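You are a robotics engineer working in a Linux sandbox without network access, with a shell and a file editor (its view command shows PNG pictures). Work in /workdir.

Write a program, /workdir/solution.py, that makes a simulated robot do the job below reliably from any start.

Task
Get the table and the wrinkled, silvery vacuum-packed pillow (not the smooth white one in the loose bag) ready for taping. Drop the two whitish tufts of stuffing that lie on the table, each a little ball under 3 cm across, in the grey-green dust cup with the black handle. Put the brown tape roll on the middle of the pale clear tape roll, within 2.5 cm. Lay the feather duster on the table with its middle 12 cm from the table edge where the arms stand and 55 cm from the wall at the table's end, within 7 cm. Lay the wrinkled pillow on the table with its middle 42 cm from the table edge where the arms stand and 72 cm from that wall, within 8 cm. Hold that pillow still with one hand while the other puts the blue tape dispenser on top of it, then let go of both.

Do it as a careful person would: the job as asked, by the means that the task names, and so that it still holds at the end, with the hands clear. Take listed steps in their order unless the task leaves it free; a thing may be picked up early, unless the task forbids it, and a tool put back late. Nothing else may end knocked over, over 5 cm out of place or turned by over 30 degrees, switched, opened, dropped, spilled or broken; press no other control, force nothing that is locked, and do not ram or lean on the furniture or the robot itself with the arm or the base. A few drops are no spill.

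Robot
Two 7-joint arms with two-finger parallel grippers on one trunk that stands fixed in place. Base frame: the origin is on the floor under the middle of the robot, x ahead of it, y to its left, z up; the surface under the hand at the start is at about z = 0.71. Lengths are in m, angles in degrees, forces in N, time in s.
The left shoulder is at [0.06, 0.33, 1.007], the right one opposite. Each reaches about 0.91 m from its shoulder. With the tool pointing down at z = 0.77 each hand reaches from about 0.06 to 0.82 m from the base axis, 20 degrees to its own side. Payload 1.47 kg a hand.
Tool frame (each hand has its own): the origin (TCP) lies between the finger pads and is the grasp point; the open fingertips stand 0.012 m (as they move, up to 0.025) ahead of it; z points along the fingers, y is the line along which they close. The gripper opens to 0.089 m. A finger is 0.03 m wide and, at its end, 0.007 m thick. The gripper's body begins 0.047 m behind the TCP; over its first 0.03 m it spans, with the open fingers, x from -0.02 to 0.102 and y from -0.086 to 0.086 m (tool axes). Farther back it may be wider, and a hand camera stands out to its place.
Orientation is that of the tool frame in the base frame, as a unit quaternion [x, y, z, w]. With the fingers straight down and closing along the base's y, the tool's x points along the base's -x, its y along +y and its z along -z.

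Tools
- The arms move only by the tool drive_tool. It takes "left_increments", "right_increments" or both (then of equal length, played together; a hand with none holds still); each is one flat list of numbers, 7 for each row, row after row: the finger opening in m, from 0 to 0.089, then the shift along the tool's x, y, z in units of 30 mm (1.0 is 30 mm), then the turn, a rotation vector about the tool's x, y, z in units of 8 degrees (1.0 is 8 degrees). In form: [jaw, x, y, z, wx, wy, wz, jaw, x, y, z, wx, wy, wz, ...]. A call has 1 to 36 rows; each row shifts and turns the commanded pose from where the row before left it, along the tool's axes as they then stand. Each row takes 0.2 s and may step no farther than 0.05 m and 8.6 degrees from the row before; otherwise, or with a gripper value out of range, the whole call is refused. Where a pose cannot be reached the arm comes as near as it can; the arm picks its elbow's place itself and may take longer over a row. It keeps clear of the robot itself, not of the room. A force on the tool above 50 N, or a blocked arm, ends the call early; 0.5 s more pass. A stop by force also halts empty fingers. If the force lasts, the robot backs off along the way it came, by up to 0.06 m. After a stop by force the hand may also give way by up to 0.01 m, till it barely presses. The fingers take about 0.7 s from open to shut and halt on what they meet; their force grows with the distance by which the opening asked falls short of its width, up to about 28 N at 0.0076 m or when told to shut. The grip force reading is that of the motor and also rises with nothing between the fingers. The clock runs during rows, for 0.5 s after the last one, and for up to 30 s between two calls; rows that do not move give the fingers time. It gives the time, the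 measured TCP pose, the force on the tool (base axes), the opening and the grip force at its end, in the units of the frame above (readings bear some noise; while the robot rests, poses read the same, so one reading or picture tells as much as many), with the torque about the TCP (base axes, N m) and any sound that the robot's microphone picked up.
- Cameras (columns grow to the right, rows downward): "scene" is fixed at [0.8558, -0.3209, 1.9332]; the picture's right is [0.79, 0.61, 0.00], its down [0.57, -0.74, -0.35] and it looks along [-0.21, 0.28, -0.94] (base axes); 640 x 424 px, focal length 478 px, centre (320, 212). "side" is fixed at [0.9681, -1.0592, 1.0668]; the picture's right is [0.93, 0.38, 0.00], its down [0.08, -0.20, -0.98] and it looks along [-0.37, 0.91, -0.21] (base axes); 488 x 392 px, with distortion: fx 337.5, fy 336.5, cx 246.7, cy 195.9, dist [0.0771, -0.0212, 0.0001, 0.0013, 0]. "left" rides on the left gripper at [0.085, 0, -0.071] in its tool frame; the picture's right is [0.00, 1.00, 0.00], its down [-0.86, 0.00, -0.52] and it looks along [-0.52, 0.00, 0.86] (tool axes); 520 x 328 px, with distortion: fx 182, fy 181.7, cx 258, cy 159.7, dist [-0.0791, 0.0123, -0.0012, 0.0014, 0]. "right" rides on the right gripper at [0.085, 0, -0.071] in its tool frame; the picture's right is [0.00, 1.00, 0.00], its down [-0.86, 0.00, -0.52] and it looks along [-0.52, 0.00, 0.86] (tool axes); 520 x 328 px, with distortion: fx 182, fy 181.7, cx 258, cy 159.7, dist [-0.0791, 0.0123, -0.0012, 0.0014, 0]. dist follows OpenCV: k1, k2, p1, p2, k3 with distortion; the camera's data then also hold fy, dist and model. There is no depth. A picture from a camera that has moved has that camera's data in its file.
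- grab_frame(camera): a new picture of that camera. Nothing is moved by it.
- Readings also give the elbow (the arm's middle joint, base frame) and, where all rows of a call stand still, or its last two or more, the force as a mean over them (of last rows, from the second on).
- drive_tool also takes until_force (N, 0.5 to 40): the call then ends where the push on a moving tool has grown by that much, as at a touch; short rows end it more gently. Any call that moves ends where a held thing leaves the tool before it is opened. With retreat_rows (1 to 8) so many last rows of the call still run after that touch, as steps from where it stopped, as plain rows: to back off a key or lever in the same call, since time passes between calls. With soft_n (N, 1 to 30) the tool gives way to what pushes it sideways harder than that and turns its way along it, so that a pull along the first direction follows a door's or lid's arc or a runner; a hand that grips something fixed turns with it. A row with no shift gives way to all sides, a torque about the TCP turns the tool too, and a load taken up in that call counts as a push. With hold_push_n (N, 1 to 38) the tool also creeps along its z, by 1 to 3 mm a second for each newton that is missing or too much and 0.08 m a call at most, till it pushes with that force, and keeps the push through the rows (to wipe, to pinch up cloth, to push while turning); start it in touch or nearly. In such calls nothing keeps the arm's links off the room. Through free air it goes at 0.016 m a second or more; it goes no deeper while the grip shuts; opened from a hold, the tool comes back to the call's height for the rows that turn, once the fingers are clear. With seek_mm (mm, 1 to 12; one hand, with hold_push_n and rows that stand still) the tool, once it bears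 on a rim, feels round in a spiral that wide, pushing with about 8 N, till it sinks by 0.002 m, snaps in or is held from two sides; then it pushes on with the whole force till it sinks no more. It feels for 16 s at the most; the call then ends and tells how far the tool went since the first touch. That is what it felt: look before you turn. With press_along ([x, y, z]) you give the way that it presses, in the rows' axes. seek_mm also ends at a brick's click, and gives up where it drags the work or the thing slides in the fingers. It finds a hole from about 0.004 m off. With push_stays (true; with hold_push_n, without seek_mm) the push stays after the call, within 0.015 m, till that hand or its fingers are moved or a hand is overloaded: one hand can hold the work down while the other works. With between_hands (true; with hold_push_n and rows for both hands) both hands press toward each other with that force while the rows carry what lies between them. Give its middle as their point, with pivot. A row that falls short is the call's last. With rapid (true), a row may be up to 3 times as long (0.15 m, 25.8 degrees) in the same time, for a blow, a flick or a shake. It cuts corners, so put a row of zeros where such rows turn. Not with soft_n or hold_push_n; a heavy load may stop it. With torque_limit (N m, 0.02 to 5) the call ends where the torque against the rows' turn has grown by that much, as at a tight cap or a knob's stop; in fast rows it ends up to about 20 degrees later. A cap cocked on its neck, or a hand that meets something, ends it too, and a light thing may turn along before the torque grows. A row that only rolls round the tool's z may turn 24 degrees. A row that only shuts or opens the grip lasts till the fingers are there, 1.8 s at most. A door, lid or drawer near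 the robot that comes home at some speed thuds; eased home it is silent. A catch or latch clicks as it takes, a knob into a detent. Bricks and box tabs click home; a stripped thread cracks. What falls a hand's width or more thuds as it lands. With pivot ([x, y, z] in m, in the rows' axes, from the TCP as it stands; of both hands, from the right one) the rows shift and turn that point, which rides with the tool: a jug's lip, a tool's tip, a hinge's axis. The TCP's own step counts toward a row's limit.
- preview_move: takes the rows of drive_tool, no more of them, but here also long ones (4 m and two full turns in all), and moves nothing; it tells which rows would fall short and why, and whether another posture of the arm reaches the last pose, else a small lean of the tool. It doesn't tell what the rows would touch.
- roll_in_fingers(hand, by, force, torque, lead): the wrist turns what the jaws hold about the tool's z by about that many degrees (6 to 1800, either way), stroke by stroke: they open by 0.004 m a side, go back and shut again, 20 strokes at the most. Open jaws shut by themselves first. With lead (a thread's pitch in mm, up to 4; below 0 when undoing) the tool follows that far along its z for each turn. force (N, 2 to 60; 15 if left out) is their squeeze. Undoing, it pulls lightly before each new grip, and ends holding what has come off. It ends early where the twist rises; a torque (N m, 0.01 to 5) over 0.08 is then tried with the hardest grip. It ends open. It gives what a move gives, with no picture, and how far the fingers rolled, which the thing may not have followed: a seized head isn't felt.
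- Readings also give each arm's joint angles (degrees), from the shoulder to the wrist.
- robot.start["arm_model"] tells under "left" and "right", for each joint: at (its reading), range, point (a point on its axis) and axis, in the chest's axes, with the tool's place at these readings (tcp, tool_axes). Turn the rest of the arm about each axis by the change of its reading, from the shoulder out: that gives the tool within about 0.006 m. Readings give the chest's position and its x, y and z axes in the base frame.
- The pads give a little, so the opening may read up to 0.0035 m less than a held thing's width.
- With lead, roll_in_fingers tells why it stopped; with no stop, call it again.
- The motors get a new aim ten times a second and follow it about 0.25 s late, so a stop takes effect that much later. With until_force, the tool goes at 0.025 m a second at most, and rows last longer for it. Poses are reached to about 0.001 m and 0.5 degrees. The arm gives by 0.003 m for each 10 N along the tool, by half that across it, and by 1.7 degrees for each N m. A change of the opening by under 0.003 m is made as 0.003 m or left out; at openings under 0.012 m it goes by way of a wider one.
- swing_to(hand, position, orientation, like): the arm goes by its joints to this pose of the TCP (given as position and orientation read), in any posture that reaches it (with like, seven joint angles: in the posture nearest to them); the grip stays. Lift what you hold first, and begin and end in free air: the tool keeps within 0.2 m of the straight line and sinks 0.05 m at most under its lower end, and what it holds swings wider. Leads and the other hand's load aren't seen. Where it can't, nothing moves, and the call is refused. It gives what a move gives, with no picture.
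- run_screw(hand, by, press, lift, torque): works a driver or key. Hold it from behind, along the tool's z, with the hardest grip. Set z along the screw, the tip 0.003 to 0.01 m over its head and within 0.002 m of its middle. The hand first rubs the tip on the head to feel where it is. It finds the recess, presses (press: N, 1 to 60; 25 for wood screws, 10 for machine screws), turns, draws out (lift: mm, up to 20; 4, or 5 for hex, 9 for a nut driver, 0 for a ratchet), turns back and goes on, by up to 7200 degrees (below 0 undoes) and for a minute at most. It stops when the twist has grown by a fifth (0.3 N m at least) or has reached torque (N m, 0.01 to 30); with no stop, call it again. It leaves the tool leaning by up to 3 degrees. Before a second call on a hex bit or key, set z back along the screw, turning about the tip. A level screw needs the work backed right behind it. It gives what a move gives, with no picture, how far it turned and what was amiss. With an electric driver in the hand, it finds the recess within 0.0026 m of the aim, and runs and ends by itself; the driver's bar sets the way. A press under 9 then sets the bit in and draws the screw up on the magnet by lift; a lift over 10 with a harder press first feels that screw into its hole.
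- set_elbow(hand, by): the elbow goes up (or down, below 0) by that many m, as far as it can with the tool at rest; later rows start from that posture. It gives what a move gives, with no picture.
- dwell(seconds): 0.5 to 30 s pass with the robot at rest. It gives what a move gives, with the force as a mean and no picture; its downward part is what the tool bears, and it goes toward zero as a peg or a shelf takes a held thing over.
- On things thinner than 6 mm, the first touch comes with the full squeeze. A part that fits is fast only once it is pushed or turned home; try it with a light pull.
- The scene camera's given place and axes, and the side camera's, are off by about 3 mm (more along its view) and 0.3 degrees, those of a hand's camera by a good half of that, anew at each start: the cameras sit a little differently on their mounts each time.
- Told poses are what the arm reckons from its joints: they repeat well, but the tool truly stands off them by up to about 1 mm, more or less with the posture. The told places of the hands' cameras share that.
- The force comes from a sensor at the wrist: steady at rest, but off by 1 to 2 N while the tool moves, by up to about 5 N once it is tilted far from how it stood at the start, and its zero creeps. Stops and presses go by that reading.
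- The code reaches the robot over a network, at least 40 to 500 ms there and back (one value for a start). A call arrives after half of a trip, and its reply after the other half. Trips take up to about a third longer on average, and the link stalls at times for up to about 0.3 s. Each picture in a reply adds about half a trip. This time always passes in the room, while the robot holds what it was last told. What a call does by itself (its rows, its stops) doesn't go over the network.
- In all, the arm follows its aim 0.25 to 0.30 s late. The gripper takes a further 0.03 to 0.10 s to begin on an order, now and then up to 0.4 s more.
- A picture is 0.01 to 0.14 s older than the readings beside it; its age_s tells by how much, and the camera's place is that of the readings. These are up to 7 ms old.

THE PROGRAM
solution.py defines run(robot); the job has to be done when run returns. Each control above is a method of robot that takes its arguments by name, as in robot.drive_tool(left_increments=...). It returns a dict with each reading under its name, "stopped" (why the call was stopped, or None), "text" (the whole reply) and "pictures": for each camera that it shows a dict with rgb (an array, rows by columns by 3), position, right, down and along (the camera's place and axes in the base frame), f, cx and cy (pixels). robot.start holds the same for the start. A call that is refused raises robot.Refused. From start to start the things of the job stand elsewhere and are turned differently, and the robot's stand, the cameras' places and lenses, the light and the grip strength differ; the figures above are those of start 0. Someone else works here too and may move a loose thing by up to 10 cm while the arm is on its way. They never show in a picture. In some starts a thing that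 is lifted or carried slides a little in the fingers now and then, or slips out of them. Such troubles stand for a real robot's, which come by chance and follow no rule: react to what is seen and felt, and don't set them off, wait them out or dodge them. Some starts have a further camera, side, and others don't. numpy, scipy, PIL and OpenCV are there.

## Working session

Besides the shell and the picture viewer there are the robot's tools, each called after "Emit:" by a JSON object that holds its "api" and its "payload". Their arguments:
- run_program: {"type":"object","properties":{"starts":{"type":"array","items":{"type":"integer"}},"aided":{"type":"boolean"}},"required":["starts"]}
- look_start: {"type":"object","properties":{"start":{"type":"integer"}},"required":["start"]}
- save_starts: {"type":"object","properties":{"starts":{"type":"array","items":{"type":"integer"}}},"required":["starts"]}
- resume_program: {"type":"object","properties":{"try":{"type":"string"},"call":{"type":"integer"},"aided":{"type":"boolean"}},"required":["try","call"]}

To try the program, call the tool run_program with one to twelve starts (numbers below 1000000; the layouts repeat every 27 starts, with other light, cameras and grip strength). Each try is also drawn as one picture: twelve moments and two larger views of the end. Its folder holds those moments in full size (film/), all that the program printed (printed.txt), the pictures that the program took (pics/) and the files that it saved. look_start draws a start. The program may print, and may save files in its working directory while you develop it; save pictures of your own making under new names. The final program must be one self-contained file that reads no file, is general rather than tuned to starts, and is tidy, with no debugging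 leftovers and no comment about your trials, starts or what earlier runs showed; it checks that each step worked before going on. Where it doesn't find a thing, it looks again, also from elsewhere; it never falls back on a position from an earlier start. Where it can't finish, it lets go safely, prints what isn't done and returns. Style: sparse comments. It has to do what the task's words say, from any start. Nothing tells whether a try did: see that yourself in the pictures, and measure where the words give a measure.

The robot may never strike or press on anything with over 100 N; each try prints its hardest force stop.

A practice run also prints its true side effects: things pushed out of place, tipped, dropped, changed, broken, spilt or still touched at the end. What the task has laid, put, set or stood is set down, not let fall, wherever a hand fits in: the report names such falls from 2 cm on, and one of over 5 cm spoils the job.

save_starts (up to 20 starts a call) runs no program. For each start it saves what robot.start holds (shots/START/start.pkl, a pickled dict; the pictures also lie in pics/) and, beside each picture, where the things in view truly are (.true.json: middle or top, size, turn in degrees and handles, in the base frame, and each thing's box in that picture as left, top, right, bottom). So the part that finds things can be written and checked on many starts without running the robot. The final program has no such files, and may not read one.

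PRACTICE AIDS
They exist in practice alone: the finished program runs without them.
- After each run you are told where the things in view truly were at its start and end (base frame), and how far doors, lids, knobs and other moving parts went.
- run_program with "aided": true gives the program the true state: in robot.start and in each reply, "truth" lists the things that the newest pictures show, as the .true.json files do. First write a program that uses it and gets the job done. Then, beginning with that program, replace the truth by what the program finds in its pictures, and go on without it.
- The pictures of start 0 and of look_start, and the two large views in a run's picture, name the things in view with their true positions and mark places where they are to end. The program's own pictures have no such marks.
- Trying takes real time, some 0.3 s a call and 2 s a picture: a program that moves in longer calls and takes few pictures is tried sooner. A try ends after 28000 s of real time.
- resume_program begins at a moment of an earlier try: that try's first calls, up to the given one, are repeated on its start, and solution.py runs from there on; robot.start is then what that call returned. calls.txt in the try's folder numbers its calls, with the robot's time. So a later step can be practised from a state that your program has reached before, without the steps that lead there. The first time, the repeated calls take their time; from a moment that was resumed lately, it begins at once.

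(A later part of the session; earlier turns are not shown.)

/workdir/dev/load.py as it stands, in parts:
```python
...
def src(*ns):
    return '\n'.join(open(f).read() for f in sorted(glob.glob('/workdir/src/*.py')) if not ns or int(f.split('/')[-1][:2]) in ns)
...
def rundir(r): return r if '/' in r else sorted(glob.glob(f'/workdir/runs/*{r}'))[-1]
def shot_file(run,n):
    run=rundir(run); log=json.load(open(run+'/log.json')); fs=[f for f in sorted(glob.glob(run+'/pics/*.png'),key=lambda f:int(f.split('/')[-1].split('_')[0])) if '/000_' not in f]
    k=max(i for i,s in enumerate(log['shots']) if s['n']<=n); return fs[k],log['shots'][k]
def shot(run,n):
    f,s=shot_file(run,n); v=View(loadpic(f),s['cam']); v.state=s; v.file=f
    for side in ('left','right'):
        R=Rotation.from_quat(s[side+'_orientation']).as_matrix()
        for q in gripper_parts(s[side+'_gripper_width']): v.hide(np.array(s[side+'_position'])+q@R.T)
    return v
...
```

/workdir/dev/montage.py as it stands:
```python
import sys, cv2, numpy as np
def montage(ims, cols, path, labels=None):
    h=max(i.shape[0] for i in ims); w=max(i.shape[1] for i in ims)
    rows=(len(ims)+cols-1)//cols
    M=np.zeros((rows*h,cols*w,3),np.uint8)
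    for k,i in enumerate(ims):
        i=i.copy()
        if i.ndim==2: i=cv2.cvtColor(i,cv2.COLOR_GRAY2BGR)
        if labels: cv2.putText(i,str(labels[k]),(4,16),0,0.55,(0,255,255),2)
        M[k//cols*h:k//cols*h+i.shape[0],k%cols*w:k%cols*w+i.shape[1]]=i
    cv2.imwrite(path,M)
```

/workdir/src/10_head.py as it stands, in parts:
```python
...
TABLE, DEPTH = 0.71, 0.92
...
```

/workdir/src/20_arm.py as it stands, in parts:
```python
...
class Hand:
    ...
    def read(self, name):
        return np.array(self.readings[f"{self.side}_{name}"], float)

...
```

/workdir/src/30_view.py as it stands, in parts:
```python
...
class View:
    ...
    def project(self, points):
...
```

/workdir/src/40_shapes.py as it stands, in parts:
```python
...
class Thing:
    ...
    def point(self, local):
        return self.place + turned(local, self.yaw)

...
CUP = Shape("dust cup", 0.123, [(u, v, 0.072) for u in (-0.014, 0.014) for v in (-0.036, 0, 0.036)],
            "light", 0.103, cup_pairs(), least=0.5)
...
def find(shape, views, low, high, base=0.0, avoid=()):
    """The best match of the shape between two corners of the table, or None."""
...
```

Emit:
{"api": "run_program", "payload": {"starts": [40,41,48,42,44,51]}}

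```text
start 40: the program ran to its end; ended at 867 s after 603 calls; force stops 0; side effects: none; picture: runs/018_start40/film.png
truly, at the start (base frame, m): stuffing tuft middle [0.499, -0.337, 0.715], turned 129.0 degrees; dust cup middle [0.322, -0.282, 0.771], turned 90.0 degrees; stuffing tuft middle [0.46, -0.382, 0.715], turned 54.0 degrees; packing tape roll middle [0.481, 0.496, 0.734], turned 106.0 degrees; packing tape roll middle [0.42, 0.351, 0.734], turned 10.0 degrees; feather duster middle [0.93, 0.386, 0.727], turned -170.0 degrees; packing table back strip top [0.315, -0.25, 0.71], turned 90.0 degrees; vacuum-packed pillow middle [0.82, -0.059, 0.74]; packing table middle [0.64, -0.207, 0.355], turned 90.0 degrees; tape dispenser middle [0.624, 0.292, 0.74], turned -145.0 degrees; shipping label middle [0.5, 0.14, 0.71], turned -98.0 degrees; packing tape roll middle [0.604, 0.317, 0.74], turned to 0.0 degrees (shut 0.0, open 360.0); tape brake middle [0.633, 0.343, 0.74], turned to -0.0 degrees (shut 0.0, open 2.0)
truly, at the end (base frame, m): stuffing tuft middle [0.499, -0.337, 0.715], turned 129.0 degrees; dust cup middle [0.322, -0.282, 0.771], turned 90.0 degrees; stuffing tuft middle [0.358, -0.227, 0.719], turned -20.0 degrees; packing tape roll middle [0.419, 0.352, 0.782], turned 103.0 degrees; packing tape roll middle [0.42, 0.351, 0.734], turned 10.0 degrees; feather duster middle [0.302, 0.049, 0.727], turned 80.0 degrees; packing table back strip top [0.315, -0.25, 0.71], turned 90.0 degrees; vacuum-packed pillow middle [0.603, -0.122, 0.74]; packing table middle [0.64, -0.207, 0.355], turned 90.0 degrees; tape dispenser middle [0.601, -0.097, 0.802], turned -161.0 degrees; shipping label middle [0.5, 0.14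, 0.71], turned -98.0 degrees
truly, parts that move: packing tape roll turns from 0 (shut) to 360 (open) degrees: 0 at the start, 0 to 0 on the way, 0 at the end; tape brake turns from 0 (shut) to 2 (open) degrees: -0 at the start, -0 to -0 on the way, -0 at the end; packing tape roll turns from 0 (shut) to 360 (open) degrees: 0 at the start, 0 to 0 on the way, 0 at the end; packing tape roll turns from 0 (shut) to 360 (open) degrees: 0 at the start, 0 to 0 on the way, 0 at the end; packing tape roll turns from 0 (shut) to 360 (open) degrees: 0 at the start, 0 to 0 on the way, 0 at the end; packing tape roll turns from 0 (shut) to 360 (open) degrees: 0.1 at the start, 0.1 to 0.1 on the way, 0.1 at the end; packing tape roll turns from 0 (shut) to 360 (open) degrees: 0.1 at the start, 0.1 to 0.1 on the way, 0.1 at the end; packing tape roll turns from 0 (shut) to 360 (open) degrees: 0.1 at the start, -0 to 0.1 on the way, -0 at the end
Not done: both tufts in the dust cup

start 41: the program ran to its end; ended at 1410 s after 832 calls; force stops 0; side effects: none; picture: runs/018_start41/film.png
truly, at the start (base frame, m): stuffing tuft middle [0.403, -0.047, 0.715], turned 96.0 degrees; dust cup middle [0.412, -0.313, 0.771], turned -6.0 degrees; stuffing tuft middle [0.539, -0.299, 0.715], turned 73.0 degrees; packing tape roll middle [0.455, 0.532, 0.734], turned 102.0 degrees; packing tape roll middle [0.268, 0.504, 0.734], turned -84.0 degrees; feather duster middle [0.93, 0.486, 0.727], turned -170.0 degrees; packing table back strip top [0.315, -0.15, 0.71], turned 90.0 degrees; vacuum-packed pillow middle [0.82, 0.041, 0.74]; packing table middle [0.64, -0.107, 0.355], turned 90.0 degrees; tape dispenser middle [0.564, 0.387, 0.74], turned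 -75.0 degrees; tape brake middle [0.519, 0.414, 0.74], turned to -0.0 degrees (shut 0.0, open 2.0); packing tape roll middle [0.533, 0.377, 0.74], turned to 0.0 degrees (shut 0.0, open 360.0); shipping label middle [0.5, 0.24, 0.71], turned -98.0 degrees
truly, at the end (base frame, m): stuffing tuft middle [0.449, -0.374, 0.719], turned 0.0 degrees; dust cup middle [0.412, -0.313, 0.771], turned -6.0 degrees; stuffing tuft middle [0.54, -0.305, 0.715], turned 68.0 degrees; packing tape roll middle [0.266, 0.506, 0.782], turned 101.0 degrees; packing tape roll middle [0.268, 0.504, 0.734], turned -84.0 degrees; feather duster middle [0.303, 0.139, 0.727], turned 82.0 degrees; packing table back strip top [0.315, -0.15, 0.71], turned 90.0 degrees; vacuum-packed pillow middle [0.82, 0.041, 0.74]; packing table middle [0.64, -0.107, 0.355], turned 90.0 degrees; tape dispenser middle [0.564, 0.387, 0.74], turned -75.0 degrees; packing tape roll middle [0.533, 0.377, 0.74], turned to 0.0 degrees (shut 0.0, open 360.0); tape brake middle [0.519, 0.414, 0.74], turned to -0.0 degrees (shut 0.0, open 2.0); shipping label middle [0.5, 0.24, 0.71], turned -98.0 degrees
truly, parts that move: tape brake turns from 0 (shut) to 2 (open) degrees: -0 at the start, -0 to -0 on the way, -0 at the end; packing tape roll turns from 0 (shut) to 360 (open) degrees: 0 at the start, 0 to 0 on the way, 0 at the end
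Trouble: the right arm does not get there: out of reach
Trouble: the wrinkled pillow is out of reach
Trouble: the wrinkled pillow is out of reach
Trouble: the wrinkled pillow is out of reach
Trouble: the wrinkled pillow is out of reach
Trouble: the wrinkled pillow is out of reach
Trouble: the wrinkled pillow is out of reach
Trouble: the wrinkled pillow is out of reach
Trouble: the wrinkled pillow is out of reach
Trouble: the wrinkled pillow is out of reach
Trouble: the wrinkled pillow is out of reach
Trouble: the wrinkled pillow is out of reach
Trouble: the wrinkled pillow is out of reach
Trouble: the wrinkled pillow is out of reach
Trouble: the wrinkled pillow is out of reach
Not done: both tufts in the dust cup
Not done: the wrinkled pillow in its place
Not done: the tape dispenser on the pillow

start 48: the program ran to its end; ended at 717 s after 402 calls; force stops 0; side effects: none; picture: runs/018_start48/film.png
truly, at the start (base frame, m): stuffing tuft middle [0.465, -0.03, 0.715], turned -122.0 degrees; dust cup middle [0.379, -0.33, 0.771], turned -40.0 degrees; stuffing tuft middle [0.483, -0.094, 0.715], turned 131.0 degrees; packing tape roll middle [0.602, 0.433, 0.734], turned 34.0 degrees; packing tape roll middle [0.283, 0.486, 0.734], turned 94.0 degrees; feather duster middle [0.93, 0.436, 0.727], turned -170.0 degrees; packing table back strip top [0.315, -0.2, 0.71], turned 90.0 degrees; vacuum-packed pillow middle [0.82, -0.009, 0.74]; packing table middle [0.64, -0.157, 0.355], turned 90.0 degrees; tape dispenser middle [0.346, 0.319, 0.74], turned 9.0 degrees; packing tape roll middle [0.353, 0.287, 0.74], turned to 0.0 degrees (shut 0.0, open 360.0); tape brake middle [0.315, 0.277, 0.74], turned to -0.0 degrees (shut 0.0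, open 2.0); shipping label middle [0.5, 0.19, 0.71], turned -98.0 degrees
truly, at the end (base frame, m): stuffing tuft middle [0.379, -0.409, 0.719], turned 158.0 degrees; dust cup middle [0.379, -0.33, 0.771], turned -40.0 degrees; stuffing tuft middle [0.351, -0.407, 0.72], turned 87.0 degrees; packing tape roll middle [0.283, 0.488, 0.782], turned 46.0 degrees; packing tape roll middle [0.283, 0.486, 0.734], turned 94.0 degrees; feather duster middle [0.93, 0.436, 0.727], turned -170.0 degrees; packing table back strip top [0.315, -0.2, 0.71], turned 90.0 degrees; vacuum-packed pillow middle [0.618, -0.065, 0.74]; packing table middle [0.64, -0.157, 0.355], turned 90.0 degrees; tape dispenser middle [0.622, -0.024, 0.803], turned 162.0 degrees; shipping label middle [0.5, 0.19, 0.71], turned -98.0 degrees
truly, parts that move: packing tape roll turns from 0 (shut) to 360 (open) degrees: 0 at the start, 0 to 0 on the way, 0 at the end; tape brake turns from 0 (shut) to 2 (open) degrees: -0 at the start, -0 to -0 on the way, -0 at the end; packing tape roll turns from 0 (shut) to 360 (open) degrees: -0 at the start, -0 to -0 on the way, -0 at the end; packing tape roll turns from 0 (shut) to 360 (open) degrees: -0 at the start, -0 to -0 on the way, -0 at the end; packing tape roll turns from 0 (shut) to 360 (open) degrees: -0.2 at the start, -0.2 to -0.2 on the way, -0.2 at the end; packing tape roll turns from 0 (shut) to 360 (open) degrees: -0.2 at the start, -0.2 to -0.2 on the way, -0.2 at the end; packing tape roll turns from 0 (shut) to 360 (open) degrees: -0.1 at the start, -0.1 to -0.1 on the way, -0.1 at the end; packing tape roll turns from 0 (shut) to 360 (open) degrees: -0.1 at the start, -0.1 to -0.1 on the way, -0.1 at the end
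Trouble: the left arm does not get there: out of reach
Trouble: the left arm does not get there: out of reach
Trouble: the left arm does not get there: out of reach
Trouble: the left arm does not get there: out of reach
Trouble: the left arm does not get there: out of reach
Trouble: the left arm does not get there: out of reach
Trouble: the left arm does not get there: out of reach
Not done: the feather duster in its place

start 42: the program ran to its end; ended at 1151 s after 785 calls; force stops 0; side effects: none; picture: runs/018_start42/film.png
truly, at the start (base frame, m): stuffing tuft middle [0.403, -0.028, 0.715], turned -75.0 degrees; dust cup middle [0.379, -0.475, 0.771], turned -92.0 degrees; stuffing tuft middle [0.386, -0.273, 0.715], turned 154.0 degrees; packing tape roll middle [0.528, 0.524, 0.734], turned -151.0 degrees; packing tape roll middle [0.301, 0.423, 0.734], turned -53.0 degrees; feather duster middle [0.93, 0.386, 0.727], turned -170.0 degrees; packing table back strip top [0.315, -0.25, 0.71], turned 90.0 degrees; vacuum-packed pillow middle [0.82, -0.059, 0.74]; packing table middle [0.64, -0.207, 0.355], turned 90.0 degrees; tape dispenser middle [0.59, 0.309, 0.74], turned -118.0 degrees; packing tape roll middle [0.56, 0.322, 0.74], turned to 0.0 degrees (shut 0.0, open 360.0)
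truly, at the end (base frame, m): stuffing tuft middle [0.335, -0.424, 0.719], turned -125.0 degrees; dust cup middle [0.379, -0.475, 0.771], turned -92.0 degrees; stuffing tuft middle [0.347, -0.414, 0.718], turned 131.0 degrees; packing tape roll middle [0.302, 0.42, 0.782], turned -154.0 degrees; packing tape roll middle [0.301, 0.423, 0.734], turned -53.0 degrees; feather duster middle [0.301, 0.033, 0.727], turned 72.0 degrees; packing table back strip top [0.315, -0.25, 0.71], turned 90.0 degrees; vacuum-packed pillow middle [0.609, -0.118, 0.74]; packing table middle [0.64, -0.207, 0.355], turned 90.0 degrees; tape dispenser middle [0.623, -0.078, 0.803], turned 176.0 degrees; shipping label middle [0.5, 0.14, 0.71], turned -98.0 degrees
truly, parts that move: packing tape roll turns from 0 (shut) to 360 (open) degrees: 0 at the start, 0 to 0 on the way, 0 at the end; tape brake turns from 0 (shut) to 2 (open) degrees: -0 at the start, -0 to -0 on the way, -0 at the end; packing tape roll turns from 0 (shut) to 360 (open) degrees: 1.4 at the start, 1.4 to 1.4 on the way, 1.4 at the end; packing tape roll turns from 0 (shut) to 360 (open) degrees: 1.4 at the start, 1.4 to 1.4 on the way, 1.4 at the end; packing tape roll turns from 0 (shut) to 360 (open) degrees: 9.2 at the start, 9.2 to 9.2 on the way, 9.2 at the end; packing tape roll turns from 0 (shut) to 360 (open) degrees: 9.2 at the start, 9.2 to 9.2 on the way, 9.2 at the end; packing tape roll turns from 0 (shut) to 360 (open) degrees: 9.2 at the start, 9.2 to 9.2 on the way, 9.2 at the end; packing tape roll turns from 0 (shut) to 360 (open) degrees: 9.2 at the start, 9.2 to 9.3 on the way, 9.3 at the end

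start 44: the program ran to its end; ended at 458 s after 274 calls; force stops 0; side effects: none; picture: runs/018_start44/film.png
truly, at the start (base frame, m): stuffing tuft middle [0.325, -0.101, 0.715], turned 2.0 degrees; dust cup middle [0.391, -0.485, 0.771], turned -86.0 degrees; stuffing tuft middle [0.519, -0.308, 0.715], turned -121.0 degrees; packing tape roll middle [0.484, 0.297, 0.734], turned 66.0 degrees; packing tape roll middle [0.273, 0.414, 0.734], turned 7.0 degrees; feather duster middle [0.93, 0.386, 0.727], turned -170.0 degrees; packing table back strip top [0.315, -0.25, 0.71], turned 90.0 degrees; vacuum-packed pillow middle [0.82, -0.059, 0.74]; packing table middle [0.64, -0.207, 0.355], turned 90.0 degrees; tape dispenser middle [0.257, 0.185, 0.74], turned -180.0 degrees; tape brake middle [0.294, 0.221, 0.74], turned to -0.0 degrees (shut 0.0, open 2.0); packing tape roll middle [0.255, 0.217, 0.74], turned to 0.0 degrees (shut 0.0, open 360.0); shipping label middle [0.5, 0.14, 0.71], turned -98.0 degrees
truly, at the end (base frame, m): stuffing tuft middle [0.339, -0.446, 0.719], turned -171.0 degrees; dust cup middle [0.391, -0.485, 0.771], turned -86.0 degrees; stuffing tuft middle [0.364, -0.434, 0.718], turned 38.0 degrees; packing tape roll middle [0.272, 0.413, 0.782], turned 50.0 degrees; packing tape roll middle [0.273, 0.414, 0.734], turned 7.0 degrees; feather duster middle [0.331, 0.06, 0.727], turned -120.0 degrees; packing table back strip top [0.315, -0.25, 0.71], turned 90.0 degrees; vacuum-packed pillow middle [0.6, -0.119, 0.74]; packing table middle [0.64, -0.207, 0.355], turned 90.0 degrees; tape dispenser middle [0.601, -0.094, 0.802], turned 153.0 degrees; shipping label middle [0.5, 0.14, 0.71], turned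 -98.0 degrees
truly, parts that move: tape brake turns from 0 (shut) to 2 (open) degrees: -0 at the start, -0 to -0 on the way, -0 at the end; packing tape roll turns from 0 (shut) to 360 (open) degrees: 0 at the start, 0 to 0 on the way, 0 at the end; packing tape roll turns from 0 (shut) to 360 (open) degrees: -0.4 at the start, -0.4 to -0.4 on the way, -0.4 at the end; packing tape roll turns from 0 (shut) to 360 (open) degrees: -0.4 at the start, -0.4 to -0.4 on the way, -0.4 at the end; packing tape roll turns from 0 (shut) to 360 (open) degrees: -0.4 at the start, -0.4 to -0.4 on the way, -0.4 at the end; packing tape roll turns from 0 (shut) to 360 (open) degrees: -0.4 at the start, -0.4 to -0.4 on the way, -0.4 at the end; packing tape roll turns from 0 (shut) to 360 (open) degrees: -0.4 at the start, -0.4 to -0.4 on the way, -0.4 at the end; packing tape roll turns from 0 (shut) to 360 (open) degrees: -0.4 at the start, -0.4 to -0.4 on the way, -0.4 at the end

start 51: the program ran to its end; ended at 503 s after 308 calls; force stops 0; side effects: none; picture: runs/018_start51/film.png
truly, at the start (base frame, m): stuffing tuft middle [0.32, -0.166, 0.715], turned -123.0 degrees; dust cup middle [0.402, -0.419, 0.771], turned 18.0 degrees; stuffing tuft middle [0.469, -0.242, 0.715], turned 73.0 degrees; packing tape roll middle [0.464, 0.342, 0.734], turned 107.0 degrees; packing tape roll middle [0.303, 0.447, 0.734], turned -22.0 degrees; feather duster middle [0.93, 0.386, 0.727], turned -170.0 degrees; packing table back strip top [0.315, -0.25, 0.71], turned 90.0 degrees; vacuum-packed pillow middle [0.82, -0.059, 0.74]; packing table middle [0.64, -0.207, 0.355], turned 90.0 degrees; tape dispenser middle [0.625, 0.179, 0.74], turned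 -54.0 degrees
truly, at the end (base frame, m): stuffing tuft middle [0.468, -0.469, 0.719], turned -140.0 degrees; dust cup middle [0.402, -0.419, 0.771], turned 18.0 degrees; stuffing tuft middle [0.465, -0.426, 0.719], turned -102.0 degrees; packing tape roll middle [0.304, 0.445, 0.782], turned 120.0 degrees; packing tape roll middle [0.303, 0.447, 0.734], turned -22.0 degrees; feather duster middle [0.3, 0.035, 0.727], turned 71.0 degrees; packing table back strip top [0.315, -0.25, 0.71], turned 90.0 degrees; vacuum-packed pillow middle [0.6, -0.125, 0.74]; packing table middle [0.64, -0.207, 0.355], turned 90.0 degrees; tape dispenser middle [0.601, -0.093, 0.803], turned -160.0 degrees; shipping label middle [0.5, 0.14, 0.71], turned -98.0 degrees
truly, parts that move: packing tape roll turns from 0 (shut) to 360 (open) degrees: 0 at the start, 0 to 0 on the way, 0 at the end; tape brake turns from 0 (shut) to 2 (open) degrees: -0 at the start, -0 to -0 on the way, -0 at the end; packing tape roll turns from 0 (shut) to 360 (open) degrees: -0.4 at the start, -0.4 to -0.4 on the way, -0.4 at the end; packing tape roll turns from 0 (shut) to 360 (open) degrees: -0.4 at the start, -0.4 to -0.4 on the way, -0.4 at the end; packing tape roll turns from 0 (shut) to 360 (open) degrees: -0.2 at the start, -0.2 to -0.2 on the way, -0.2 at the end; packing tape roll turns from 0 (shut) to 360 (open) degrees: -0.2 at the start, -0.2 to -0.2 on the way, -0.2 at the end; packing tape roll turns from 0 (shut) to 360 (open) degrees: -0.2 at the start, -0.2 to -0.2 on the way, -0.2 at the end; packing tape roll turns from 0 (shut) to 360 (open) degrees: -0.2 at the start, -0.2 to -0.2 on the way, -0.2 at the end
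```

```bash
cd /workdir; sed -n 5,40p runs/018_start40/log.txt | cut -c1-140; echo; sed -n 5,30p runs/018_start41/log.txt | cut -c1-140
```

```text
  66.9 #60 survey <cup 0.323,-0.283 y92 b0.000 s0.75> <brown 0.484,0.498 y0 b0.000 s0.95> <dispenser 0.627,0.293 y-142 b0.000 s0.76> <pale 0
  66.9 #60 tufts (<tuft 0.458,-0.384 y0 b0.000 s0.73> <tuft 0.465,-0.679 y0 b0.000 s0.52> <tuft 0.501,-0.342 y0 b0.000 s0.41> <tuft 0.207,-0
  66.9 #60 > drop_tufts 
  66.9 #60  > pick_tuft R <tuft 0.458,-0.384 y0 b0.000 s0.73>
  74.4 #63   spot_tuft R [0.458 -0.384] -> <tuft 0.460,-0.386 y0 b0.000 s1.04>
  74.4 #63   check_around R . -> False
  74.4 #63   > take R <tuft 0.460,-0.386 y0 b0.000 s1.04> [0.460 -0.386 0.738 -30 0.000]
  85.7 #66    sink R 0.738 -> False z0.7380 F0.3 w0.0496
  87.5 #67    set_jaw R 0.000 -> 0.005 z0.7380 F0.3 w0.0055
  88.7 #68  pick_tuft  -> True
  88.7 #68  > drop_tuft R
  95.8 #70   observe R dust cup -> <cup 0.325,-0.285 y91 b0.000 s0.95> held <tuft 0.369,-0.241 y122 b0.168 s1.00>
 101.4 #72   sink R 0.826 -> False z0.8260 F0.3 w0.0051
 102.6 #74    SOUND ['heard: thud']
 104.4 #74   set_jaw R 0.032 -> 0.032 z0.8260 F0.3 w0.0319
 106.2 #75  > pick_tuft R <tuft 0.465,-0.679 y0 b0.000 s0.52>
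 106.2 #75  pick_tuft  -> False
 106.2 #75  > pick_tuft R <tuft 0.501,-0.342 y0 b0.000 s0.41>
 109.9 #77   spot_tuft R [0.501 -0.342] -> None
 109.9 #77  pick_tuft  -> False
 109.9 #77  > pick_tuft R <tuft 0.207,-0.108 y0 b0.000 s0.28>
 118.7 #85   spot_tuft R [0.207 -0.108] -> None
 118.7 #85  pick_tuft  -> False
 118.7 #85 > drop_tufts 
 169.7 #131  > pick_tuft R <tuft 0.710,-0.622 y0 b0.000 s0.30>
 175.7 #133   spot_tuft R [0.710 -0.622] -> None
 175.7 #133  pick_tuft  -> False
 175.7 #133  > pick_tuft R <tuft 0.823,-0.469 y0 b0.000 s0.29>
 179.2 #135   spot_tuft R [0.823 -0.469] -> <tuft 0.829,-0.467 y0 b0.000 s0.28>
 179.2 #135   check_around R . -> False
 179.2 #135   > take R <tuft 0.829,-0.467 y0 b0.000 s0.28> [0.829 -0.467 0.742 15 24]
 186.1 #137    sink R 0.742 -> False z0.7423 F0.1 w0.0500
 189.1 #138    set_jaw R 0.000 -> 0.000 z0.7423 F0.1 w0.0000
 190.9 #139    set_jaw R 0.050 -> 0.050 z0.7423 F0.2 w0.0503
 192.5 #140   ! take R <tuft 0.829,-0.467 y0 b0.000 s0.28> [0.829 -0.467 0.742 15 24]: Missed the fingers did not close on the tuft
 194.1 #142   spot_tuft R [0.829 -0.467] -> None

  67.0 #47 survey <cup 0.409,-0.314 y-5 b0.000 s0.70> <brown 0.456,0.530 y0 b0.000 s0.90> <dispenser 0.562,0.389 y-72 b0.000 s0.93> <pale 0.
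  67.0 #47 tufts (<tuft 0.539,-0.301 y0 b0.000 s0.72> <tuft 0.480,-0.636 y0 b0.000 s0.52> <tuft 0.458,-0.576 y0 b0.000 s0.50> <tuft 0.588,-0
  67.0 #47 > drop_tufts 
  67.0 #47  > pick_tuft R <tuft 0.539,-0.301 y0 b0.000 s0.72>
  75.9 #50   spot_tuft R [0.539 -0.301] -> <tuft 0.539,-0.301 y0 b0.000 s1.04>
  75.9 #50   check_around R . -> False
  75.9 #50   > take R <tuft 0.539,-0.301 y0 b0.000 s1.04> [0.539 -0.301 0.740 -0.000 -10]
  86.3 #52    sink R 0.740 -> False z0.7404 F-0.2 w0.0500
  88.5 #53    set_jaw R 0.000 -> 0.000 z0.7404 F3.1 w0.0000
  91.2 #54    set_jaw R 0.050 -> 0.050 z0.7404 F-0.1 w0.0496
  93.6 #55   ! take R <tuft 0.539,-0.301 y0 b0.000 s1.04> [0.539 -0.301 0.740 -0.000 -10]: Missed the fingers did not close on the tuft
  95.1 #57   spot_tuft R [0.539 -0.301] -> <tuft 0.542,-0.303 y0 b0.000 s1.04>
  95.1 #57   check_around R . -> False
  95.1 #57   > take R <tuft 0.542,-0.303 y0 b0.000 s1.04> [0.542 -0.303 0.740 -0.000 -10]
 105.5 #59    sink R 0.740 -> False z0.7404 F-0.2 w0.0496
 107.6 #60    set_jaw R 0.000 -> 0.000 z0.7404 F3.8 w0.0000
 109.6 #61    set_jaw R 0.050 -> 0.050 z0.7404 F-0.2 w0.0503
 112.0 #62   ! take R <tuft 0.542,-0.303 y0 b0.000 s1.04> [0.542 -0.303 0.740 -0.000 -10]: Missed the fingers did not close on the tuft
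 113.5 #64   spot_tuft R [0.542 -0.303] -> None
 113.5 #64  pick_tuft  -> False
 113.5 #64  > pick_tuft R <tuft 0.480,-0.636 y0 b0.000 s0.52>
 113.5 #64  pick_tuft  -> False
 113.5 #64  > pick_tuft R <tuft 0.458,-0.576 y0 b0.000 s0.50>
 116.9 #66   spot_tuft R [0.458 -0.576] -> <tuft 0.445,-0.575 y0 b0.000 s0.22>
 122.1 #70   check_around R . -> True
 128.0 #74   spot_tuft R [0.445 -0.575] -> None
```

```bash
cd /workdir; grep -n -B3 "! " runs/018_start48/log.txt | head -14 | cut -c1-170; echo; grep -n -B4 -m2 "! " runs/018_start41/log.txt | cut -c1-200;  grep -n -m3 "locate_pillow" runs/018_start41/log.txt; grep survey runs/018_start41/log.txt; echo; awk '{print $1,$3,$4,$5}' runs/018_start42/log.txt | grep -E "> (drop_tufts|stack|lay|load)|sweep"
```

```text
44- 196.2 #104   set_jaw L 0.042 -> 0.042 z0.7967 F0.3 w0.0423
45- 202.1 #109 locate brown roll -> <brown 0.283,0.490 y0 b0.048 s0.83>
46- 202.1 #109 > lay_duster 
47: 224.1 #123  ! check_around L [0.303 0.108 0.250 0.710]: Failed the left arm does not get there: out of reach
48: 224.1 #123 ! lay_duster : Failed the left arm does not get there: out of reach
49- 224.1 #123 > recover the left arm does not get there: out of reach
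50- 233.3 #128 > lay_duster 
51: 249.7 #137  ! check_around L [0.303 0.108 0.250 0.710]: Failed the left arm does not get there: out of reach
52: 249.7 #137 ! lay_duster : Failed the left arm does not get there: out of reach
53- 249.7 #137 > recover the left arm does not get there: out of reach
54- 262.6 #144 > lay_duster 
55: 279.5 #155  ! check_around L [0.303 0.108 0.250 0.710]: Failed the left arm does not get there: out of reach
56: 279.5 #155 ! lay_duster : Failed the left arm does not get there: out of reach
57- 279.5 #155 > recover the left arm does not get there: out of reach

11-  75.9 #50   > take R <tuft 0.539,-0.301 y0 b0.000 s1.04> [0.539 -0.301 0.740 -0.000 -10]
12-  86.3 #52    sink R 0.740 -> False z0.7404 F-0.2 w0.0500
13-  88.5 #53    set_jaw R 0.000 -> 0.000 z0.7404 F3.1 w0.0000
14-  91.2 #54    set_jaw R 0.050 -> 0.050 z0.7404 F-0.1 w0.0496
15:  93.6 #55   ! take R <tuft 0.539,-0.301 y0 b0.000 s1.04> [0.539 -0.301 0.740 -0.000 -10]: Missed the fingers did not close on the tuft
--
18-  95.1 #57   > take R <tuft 0.542,-0.303 y0 b0.000 s1.04> [0.542 -0.303 0.740 -0.000 -10]
19- 105.5 #59    sink R 0.740 -> False z0.7404 F-0.2 w0.0496
20- 107.6 #60    set_jaw R 0.000 -> 0.000 z0.7404 F3.8 w0.0000
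21- 109.6 #61    set_jaw R 0.050 -> 0.050 z0.7404 F-0.2 w0.0503
22: 112.0 #62   ! take R <tuft 0.542,-0.303 y0 b0.000 s1.04> [0.542 -0.303 0.740 -0.000 -10]: Missed the fingers did not close on the tuft
101: 414.8 #237    locate_pillow  -> <pillow 0.824,0.040 y100 b0.000 s0.11>
178: 674.4 #393 locate_pillow  -> <pillow 0.821,0.043 y100 b0.000 s0.11>
185: 715.9 #415 locate_pillow  -> <pillow 0.822,0.042 y101 b0.000 s0.11>
  67.0 #47 survey <cup 0.409,-0.314 y-5 b0.000 s0.70> <brown 0.456,0.530 y0 b0.000 s0.90> <dispenser 0.562,0.389 y-72 b0.000 s0.93> <pale 0.269,0.504 y0 b0.000 s0.80> <duster 0.930,0.480 y10 b0.000 s0.90> <pillow 0.826,0.034 y100 b0.000 s0.11> goals [0.303 0.150][0.603 -0.020]

9.2 > sweep 
64.5 sweep -> .
64.5 > drop_tufts 
163.9 > drop_tufts 
373.1 > drop_tufts 
501.9 > drop_tufts 
633.9 > drop_tufts 
725.7 > stack_rolls 
766.9 > lay_duster 
827.5 > lay_pillow 
940.4 > load_pillow 
1002.2 > drop_tufts 
```

```bash
cd /workdir; python3 - <<'E'
exec(open('/workdir/dev/load.py').read())
S=[('016_start40',51),('016_start40',54),('018_start40',63),('018_start40',77),('016_start41',47),('018_start41',50)]
montage([cv2.resize(cv2.imread(shot_file(r,n)[0]),None,fx=.9,fy=.9) for r,n in S],3,'/workdir/view/a.png',[f'{r} {n}' for r,n in S])
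E
sed -n 1,12p runs/016_start41/log.txt | cut -c1-130 | tail -6; grep -B3 -A2 STOP runs/016_start53/log.txt | cut -c1-200 | head
```

```text
  63.2 #44 > drop_tufts 
  63.2 #44  > pick_tuft R <tuft 0.541,-0.301 y0 b0.000 s0.78>
  72.8 #47   spot_tuft R [0.541 -0.301] -> <tuft 0.541,-0.301 y0 b0.000 s1.04>
  75.5 #48   > take R <tuft 0.541,-0.301 y0 b0.000 s1.04> [0.541 -0.301 0.739 -0.000 -10]
  79.5 #50    lower R 0.739 4 -> False z0.7389 F-0.2 w0.0500
  81.4 #51    set_jaw R 0.000 -> 0.005 z0.7389 F4.4 w0.0054
  83.5 #52   spot_tuft R [0.457 -0.241] -> <tuft 0.458,-0.240 y0 b0.000 s0.85>
  86.4 #53   > take R <tuft 0.458,-0.240 y0 b0.000 s0.85> [0.458 -0.240 0.736 15 0.000]
  90.6 #55    lower R 0.736 4 -> False z0.7365 F0.0 w0.0496
  90.6 #56     STOP drive_tool stopped in row 4 (right hand): the force on the tool passed its limit at 50 N (the readings are from after the stop); the commanded pose is now the me
  94.5 #57    set_jaw R 0.000 -> 0.006 z0.7372 F1.3 w0.0057
  96.0 #58  pick_tuft  -> True
```

View /workdir/view/a.png

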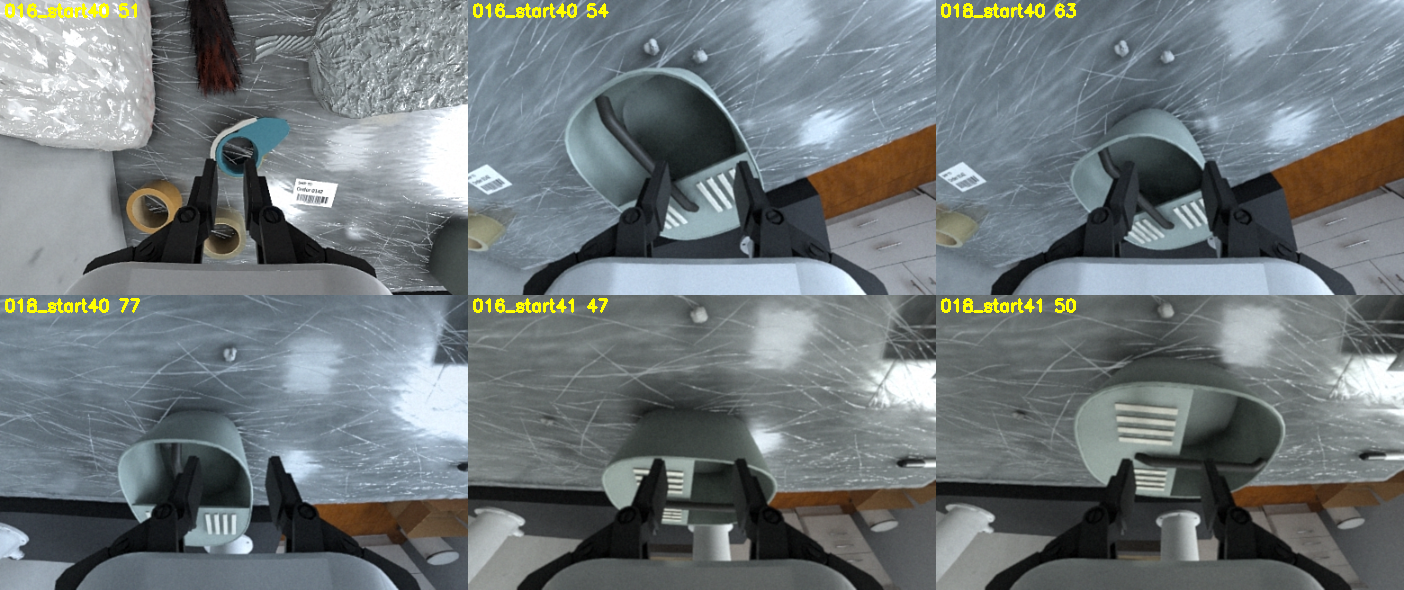

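```bash
cd /workdir; grep -E "pick_tuft R|spot_tuft|drop_tufts|set_jaw R 0.000" runs/018_start42/log.txt | sed 's/ y0 b0.000//g; s/<tuft //g; s/  */ /g' | cut -c1-75 | awk '{printf "%s |", $0} NR%3==0{print ""}' | head -40; sed -n 112,124p runs/018_start48/calls.txt | tr '\n' ';'
```

```text
 64.5 #51 > drop_tufts  | 64.5 #51 > pick_tuft R 0.402,-0.030 s0.85> | 75.4 #55 spot_tuft R [0.402 -0.030] -> 0.407,-0.029 s1.04> |
 85.4 #58 set_jaw R 0.000 -> 0.006 z0.7380 F3.1 w0.0064 | 107.2 #69 > pick_tuft R 0.382,-0.274 s0.62> | 113.0 #73 spot_tuft R [0.382 -0.274] -> 0.385,-0.274 s1.01> |
 120.0 #79 spot_tuft R [0.385 -0.274] -> 0.386,-0.273 s1.04> | 125.0 #83 spot_tuft R [0.386 -0.273] -> 0.385,-0.274 s1.04> | 132.2 #89 spot_tuft R [0.385 -0.274] -> 0.386,-0.274 s1.04> |
 139.6 #95 spot_tuft R [0.386 -0.274] -> 0.384,-0.275 s0.96> | 145.0 #100 > pick_tuft R 0.465,-0.683 s0.56> | 149.1 #102 spot_tuft R [0.465 -0.683] -> None |
 149.1 #102 > pick_tuft R 0.795,-0.477 s0.32> | 158.2 #107 spot_tuft R [0.795 -0.477] -> None | 158.2 #107 > pick_tuft R 0.867,-0.457 s0.29> |
 160.6 #109 spot_tuft R [0.867 -0.457] -> None | 160.6 #109 > pick_tuft R 0.830,-0.466 s0.28> | 163.9 #112 spot_tuft R [0.830 -0.466] -> None |
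 163.9 #112 > drop_tufts  | 209.8 #150 > pick_tuft R 0.384,-0.274 s0.66> | 213.9 #152 spot_tuft R [0.384 -0.274] -> 0.385,-0.274 s1.04> |
 220.9 #157 spot_tuft R [0.385 -0.274] -> 0.386,-0.275 s1.04> | 228.3 #163 spot_tuft R [0.386 -0.275] -> 0.384,-0.274 s0.99> | 235.6 #169 spot_tuft R [0.384 -0.274] -> 0.386,-0.273 s1.04> |
 243.1 #175 spot_tuft R [0.386 -0.273] -> 0.386,-0.273 s1.04> | 247.0 #178 > pick_tuft R 0.483,-0.343 s0.38> | 251.5 #181 spot_tuft R [0.483 -0.343] -> 0.481,-0.340 s0.56> |
 263.2 #184 set_jaw R 0.000 -> 0.000 z0.7380 F0.5 w0.0000 | 268.8 #188 spot_tuft R [0.481 -0.340] -> 0.481,-0.340 s0.34> | 280.6 #191 set_jaw R 0.000 -> 0.000 z0.7380 F0.6 w0.0000 |
 286.2 #195 spot_tuft R [0.481 -0.340] -> None | 286.2 #195 > pick_tuft R 0.318,-0.342 s0.31> | 288.3 #197 spot_tuft R [0.318 -0.342] -> 0.319,-0.339 s0.73> |
 299.8 #200 set_jaw R 0.000 -> 0.000 z0.7404 F0.0 w0.0000 | 305.2 #204 spot_tuft R [0.319 -0.339] -> 0.318,-0.338 s0.52> | 316.7 #207 set_jaw R 0.000 -> 0.000 z0.7404 F0.3 w0.0000 |
 322.1 #211 spot_tuft R [0.318 -0.338] -> 0.295,-0.378 s0.41> | 322.1 #211 > pick_tuft R 0.378,-0.329 s0.29> | 324.6 #213 spot_tuft R [0.378 -0.329] -> 0.382,-0.273 s0.83> |
 328.8 #215 spot_tuft R [0.382 -0.273] -> 0.386,-0.273 s1.04> | 336.9 #222 spot_tuft R [0.386 -0.273] -> 0.386,-0.274 s1.00> | 344.0 #228 spot_tuft R [0.386 -0.274] -> 0.387,-0.274 s1.04> |
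 351.3 #234 spot_tuft R [0.387 -0.274] -> 0.384,-0.275 s0.97> | 356.9 #239 > pick_tuft R 0.756,-0.377 s0.28> | 361.1 #241 spot_tuft R [0.756 -0.377] -> None |
 361.1 #241 > pick_tuft R 0.669,-0.470 s0.28> | 367.6 #245 spot_tuft R [0.669 -0.470] -> None | 367.6 #245 > pick_tuft R 0.212,-0.529 s0.26> |
 373.1 #247 spot_tuft R [0.212 -0.529] -> None | 373.1 #247 > drop_tufts  | 413.8 #281 > pick_tuft R 0.386,-0.275 s0.89> |
 419.1 #283 spot_tuft R [0.386 -0.275] -> 0.387,-0.275 s1.04> | 426.0 #289 spot_tuft R [0.387 -0.275] -> 0.384,-0.274 s1.04> | 433.3 #295 spot_tuft R [0.384 -0.274] -> 0.385,-0.274 s1.04> |
 440.7 #301 spot_tuft R [0.385 -0.274] -> 0.385,-0.275 s0.92> | 447.9 #307 spot_tuft R [0.385 -0.275] -> 0.386,-0.275 s1.04> | 451.5 #310 > pick_tuft R 0.380,-0.329 s0.70> |
 457.3 #313 spot_tuft R [0.380 -0.329] -> 0.382,-0.273 s0.89> | 460.6 #315 spot_tuft R [0.382 -0.273] -> 0.386,-0.273 s1.04> | 468.7 #321 spot_tuft R [0.386 -0.273] -> 0.386,-0.274 s1.04> |
 475.9 #327 spot_tuft R [0.386 -0.274] -> 0.387,-0.274 s1.04> | 483.9 #333 spot_tuft R [0.387 -0.274] -> 0.384,-0.275 s0.93> | 489.2 #338 > pick_tuft R 0.315,-0.303 s0.29> |
 493.1 #340 spot_tuft R [0.315 -0.303] -> None | 493.1 #340 > pick_tuft R 0.301,-0.376 s0.29> | 493.1 #340 > pick_tuft R 0.199,0.162 s0.27> |
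 501.9 #346 spot_tuft R [0.199 0.162] -> None | 501.9 #346 > drop_tufts  | 551.7 #385 > pick_tuft R 0.382,-0.273 s0.91> |
 557.2 #387 spot_tuft R [0.382 -0.273] -> 0.385,-0.272 s1.04> | 563.7 #392 spot_tuft R [0.385 -0.272] -> 0.384,-0.275 s0.97> | 571.2 #398 spot_tuft R [0.384 -0.275] -> 0.385,-0.274 s1.04> |
 578.4 #404 spot_tuft R [0.385 -0.274] -> 0.385,-0.273 s1.04> | 586.0 #410 spot_tuft R [0.385 -0.273] -> 0.386,-0.275 s1.04> | 591.3 #415 > pick_tuft R 0.381,-0.329 s0.42> |
 596.8 #417 spot_tuft R [0.381 -0.329] -> 0.384,-0.274 s0.86> | 600.1 #419 spot_tuft R [0.384 -0.274] -> 0.386,-0.275 s1.04> | 608.9 #425 spot_tuft R [0.386 -0.275] -> 0.386,-0.275 s0.92> |
 616.3 #431 spot_tuft R [0.386 -0.275] -> 0.385,-0.274 s1.04> | 623.6 #437 spot_tuft R [0.385 -0.274] -> 0.386,-0.275 s1.04> | 628.1 #440 > pick_tuft R 0.830,-0.466 s0.32> |
 633.9 #443 spot_tuft R [0.830 -0.466] -> None | 633.9 #443 > pick_tuft R 0.297,-0.375 s0.26> | 633.9 #443 > drop_tufts  |
 678.8 #479 > pick_tuft R 0.384,-0.274 s0.58> | 683.5 #481 spot_tuft R [0.384 -0.274] -> 0.387,-0.274 s1.04> | 689.6 #486 spot_tuft R [0.387 -0.274] -> 0.384,-0.275 s0.95> |
 696.9 #492 spot_tuft R [0.384 -0.275] -> 0.385,-0.274 s1.04> | 705.1 #498 spot_tuft R [0.385 -0.274] -> 0.385,-0.274 s1.04> | 713.1 #504 spot_tuft R [0.385 -0.274] -> 0.386,-0.275 s1.04> |
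 717.5 #507 > pick_tuft R 0.481,-0.342 s0.39> | 722.6 #510 spot_tuft R [0.481 -0.342] -> None | 722.6 #510 > pick_tuft R 0.318,-0.340 s0.33> |
 725.7 #512 spot_tuft R [0.318 -0.340] -> None | 960.9 #657 set_jaw R 0.000 -> 0.000 z0.7878 F6.2 w0.0000 |1002.2 #682 > drop_tufts  |
1049.1 #720 > pick_tuft R 0.384,-0.274 s0.85> |1053.1 #722 spot_tuft R [0.384 -0.274] -> 0.385,-0.274 s0.98> |1076.3 #740 spot_tuft R [0.385 -0.274] -> 0.384,-0.275 s1.04> |
1088.7 #744 set_jaw R 0.000 -> 0.006 z0.7423 F1.3 w0.0064 |112 207.3 s drive_tool;113 208.5 s swing_to;114 209.9 s drive_tool;115 211.2 s swing_to;116 212.8 s drive_tool;117 214.0 s swing_to;118 217.9 s drive_tool;119 219.4 s drive_tool;120 220.4 s drive_tool;121 221.8 s drive_tool;122 223.0 s drive_tool;123 224.1 s drive_tool;124 225.2 s drive_tool;
```

```bash
cd /workdir; cat > /tmp/d.py <<'E'
exec(open('/workdir/dev/load.py').read()); exec(src())
run='018_start42'; c=np.array([.379,-.475])
N=[s['n'] for s in json.load(open(rundir(run)+'/log.json'))['shots'] if 70<=s['n']<=96]
ims=[]
for n in N:
    v=shot(run,n); t=find(CUP,[v],c-.13,c+.13); print(n,v.origin.round(3),t and (t.place.round(3),t.yaw,round(t.score,2)))
    im=cv2.imread(v.file)
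    if t:
        u,w=v.project(np.c_[t.point(CUP.pairs[:,0]),np.full(len(CUP.pairs),TABLE+.103)])
        for a,b in zip(u,w): cv2.circle(im,(int(a),int(b)),1,(0,0,255),-1)
    ims.append(cv2.resize(im,None,fx=.8,fy=.8))
montage(ims[:6],3,'/workdir/view/a.png',list(map(str,N)))
E
python3 /tmp/d.py; grep survey runs/018_start42/log.txt | cut -c1-80
```

```text
73 [ 0.392 -0.27   0.952] (array([ 0.377, -0.49 ]), np.float64(-89.0), 0.88)
77 [ 0.396 -0.5    1.034] (array([ 0.378, -0.472]), np.float64(-94.0), 0.9)
79 [ 0.395 -0.271  0.951] (array([ 0.377, -0.49 ]), np.float64(-89.0), 0.88)
81 [ 0.396 -0.5    1.033] (array([ 0.379, -0.472]), np.float64(-94.0), 0.92)
83 [ 0.395 -0.27   0.952] (array([ 0.377, -0.49 ]), np.float64(-89.0), 0.88)
86 [ 0.396 -0.499  1.034] (array([ 0.378, -0.472]), np.float64(-94.0), 0.9)
89 [ 0.396 -0.27   0.952] (array([ 0.377, -0.49 ]), np.float64(-89.0), 0.87)
92 [ 0.396 -0.499  1.034] (array([ 0.379, -0.472]), np.float64(-94.0), 0.93)
95 [ 0.396 -0.271  0.951] (array([ 0.378, -0.491]), np.float64(-87.0), 0.87)
  64.5 #51 survey <cup 0.378,-0.472 y-92 b0.000 s0.73> <brown 0.528,0.522 y0 b0.
```

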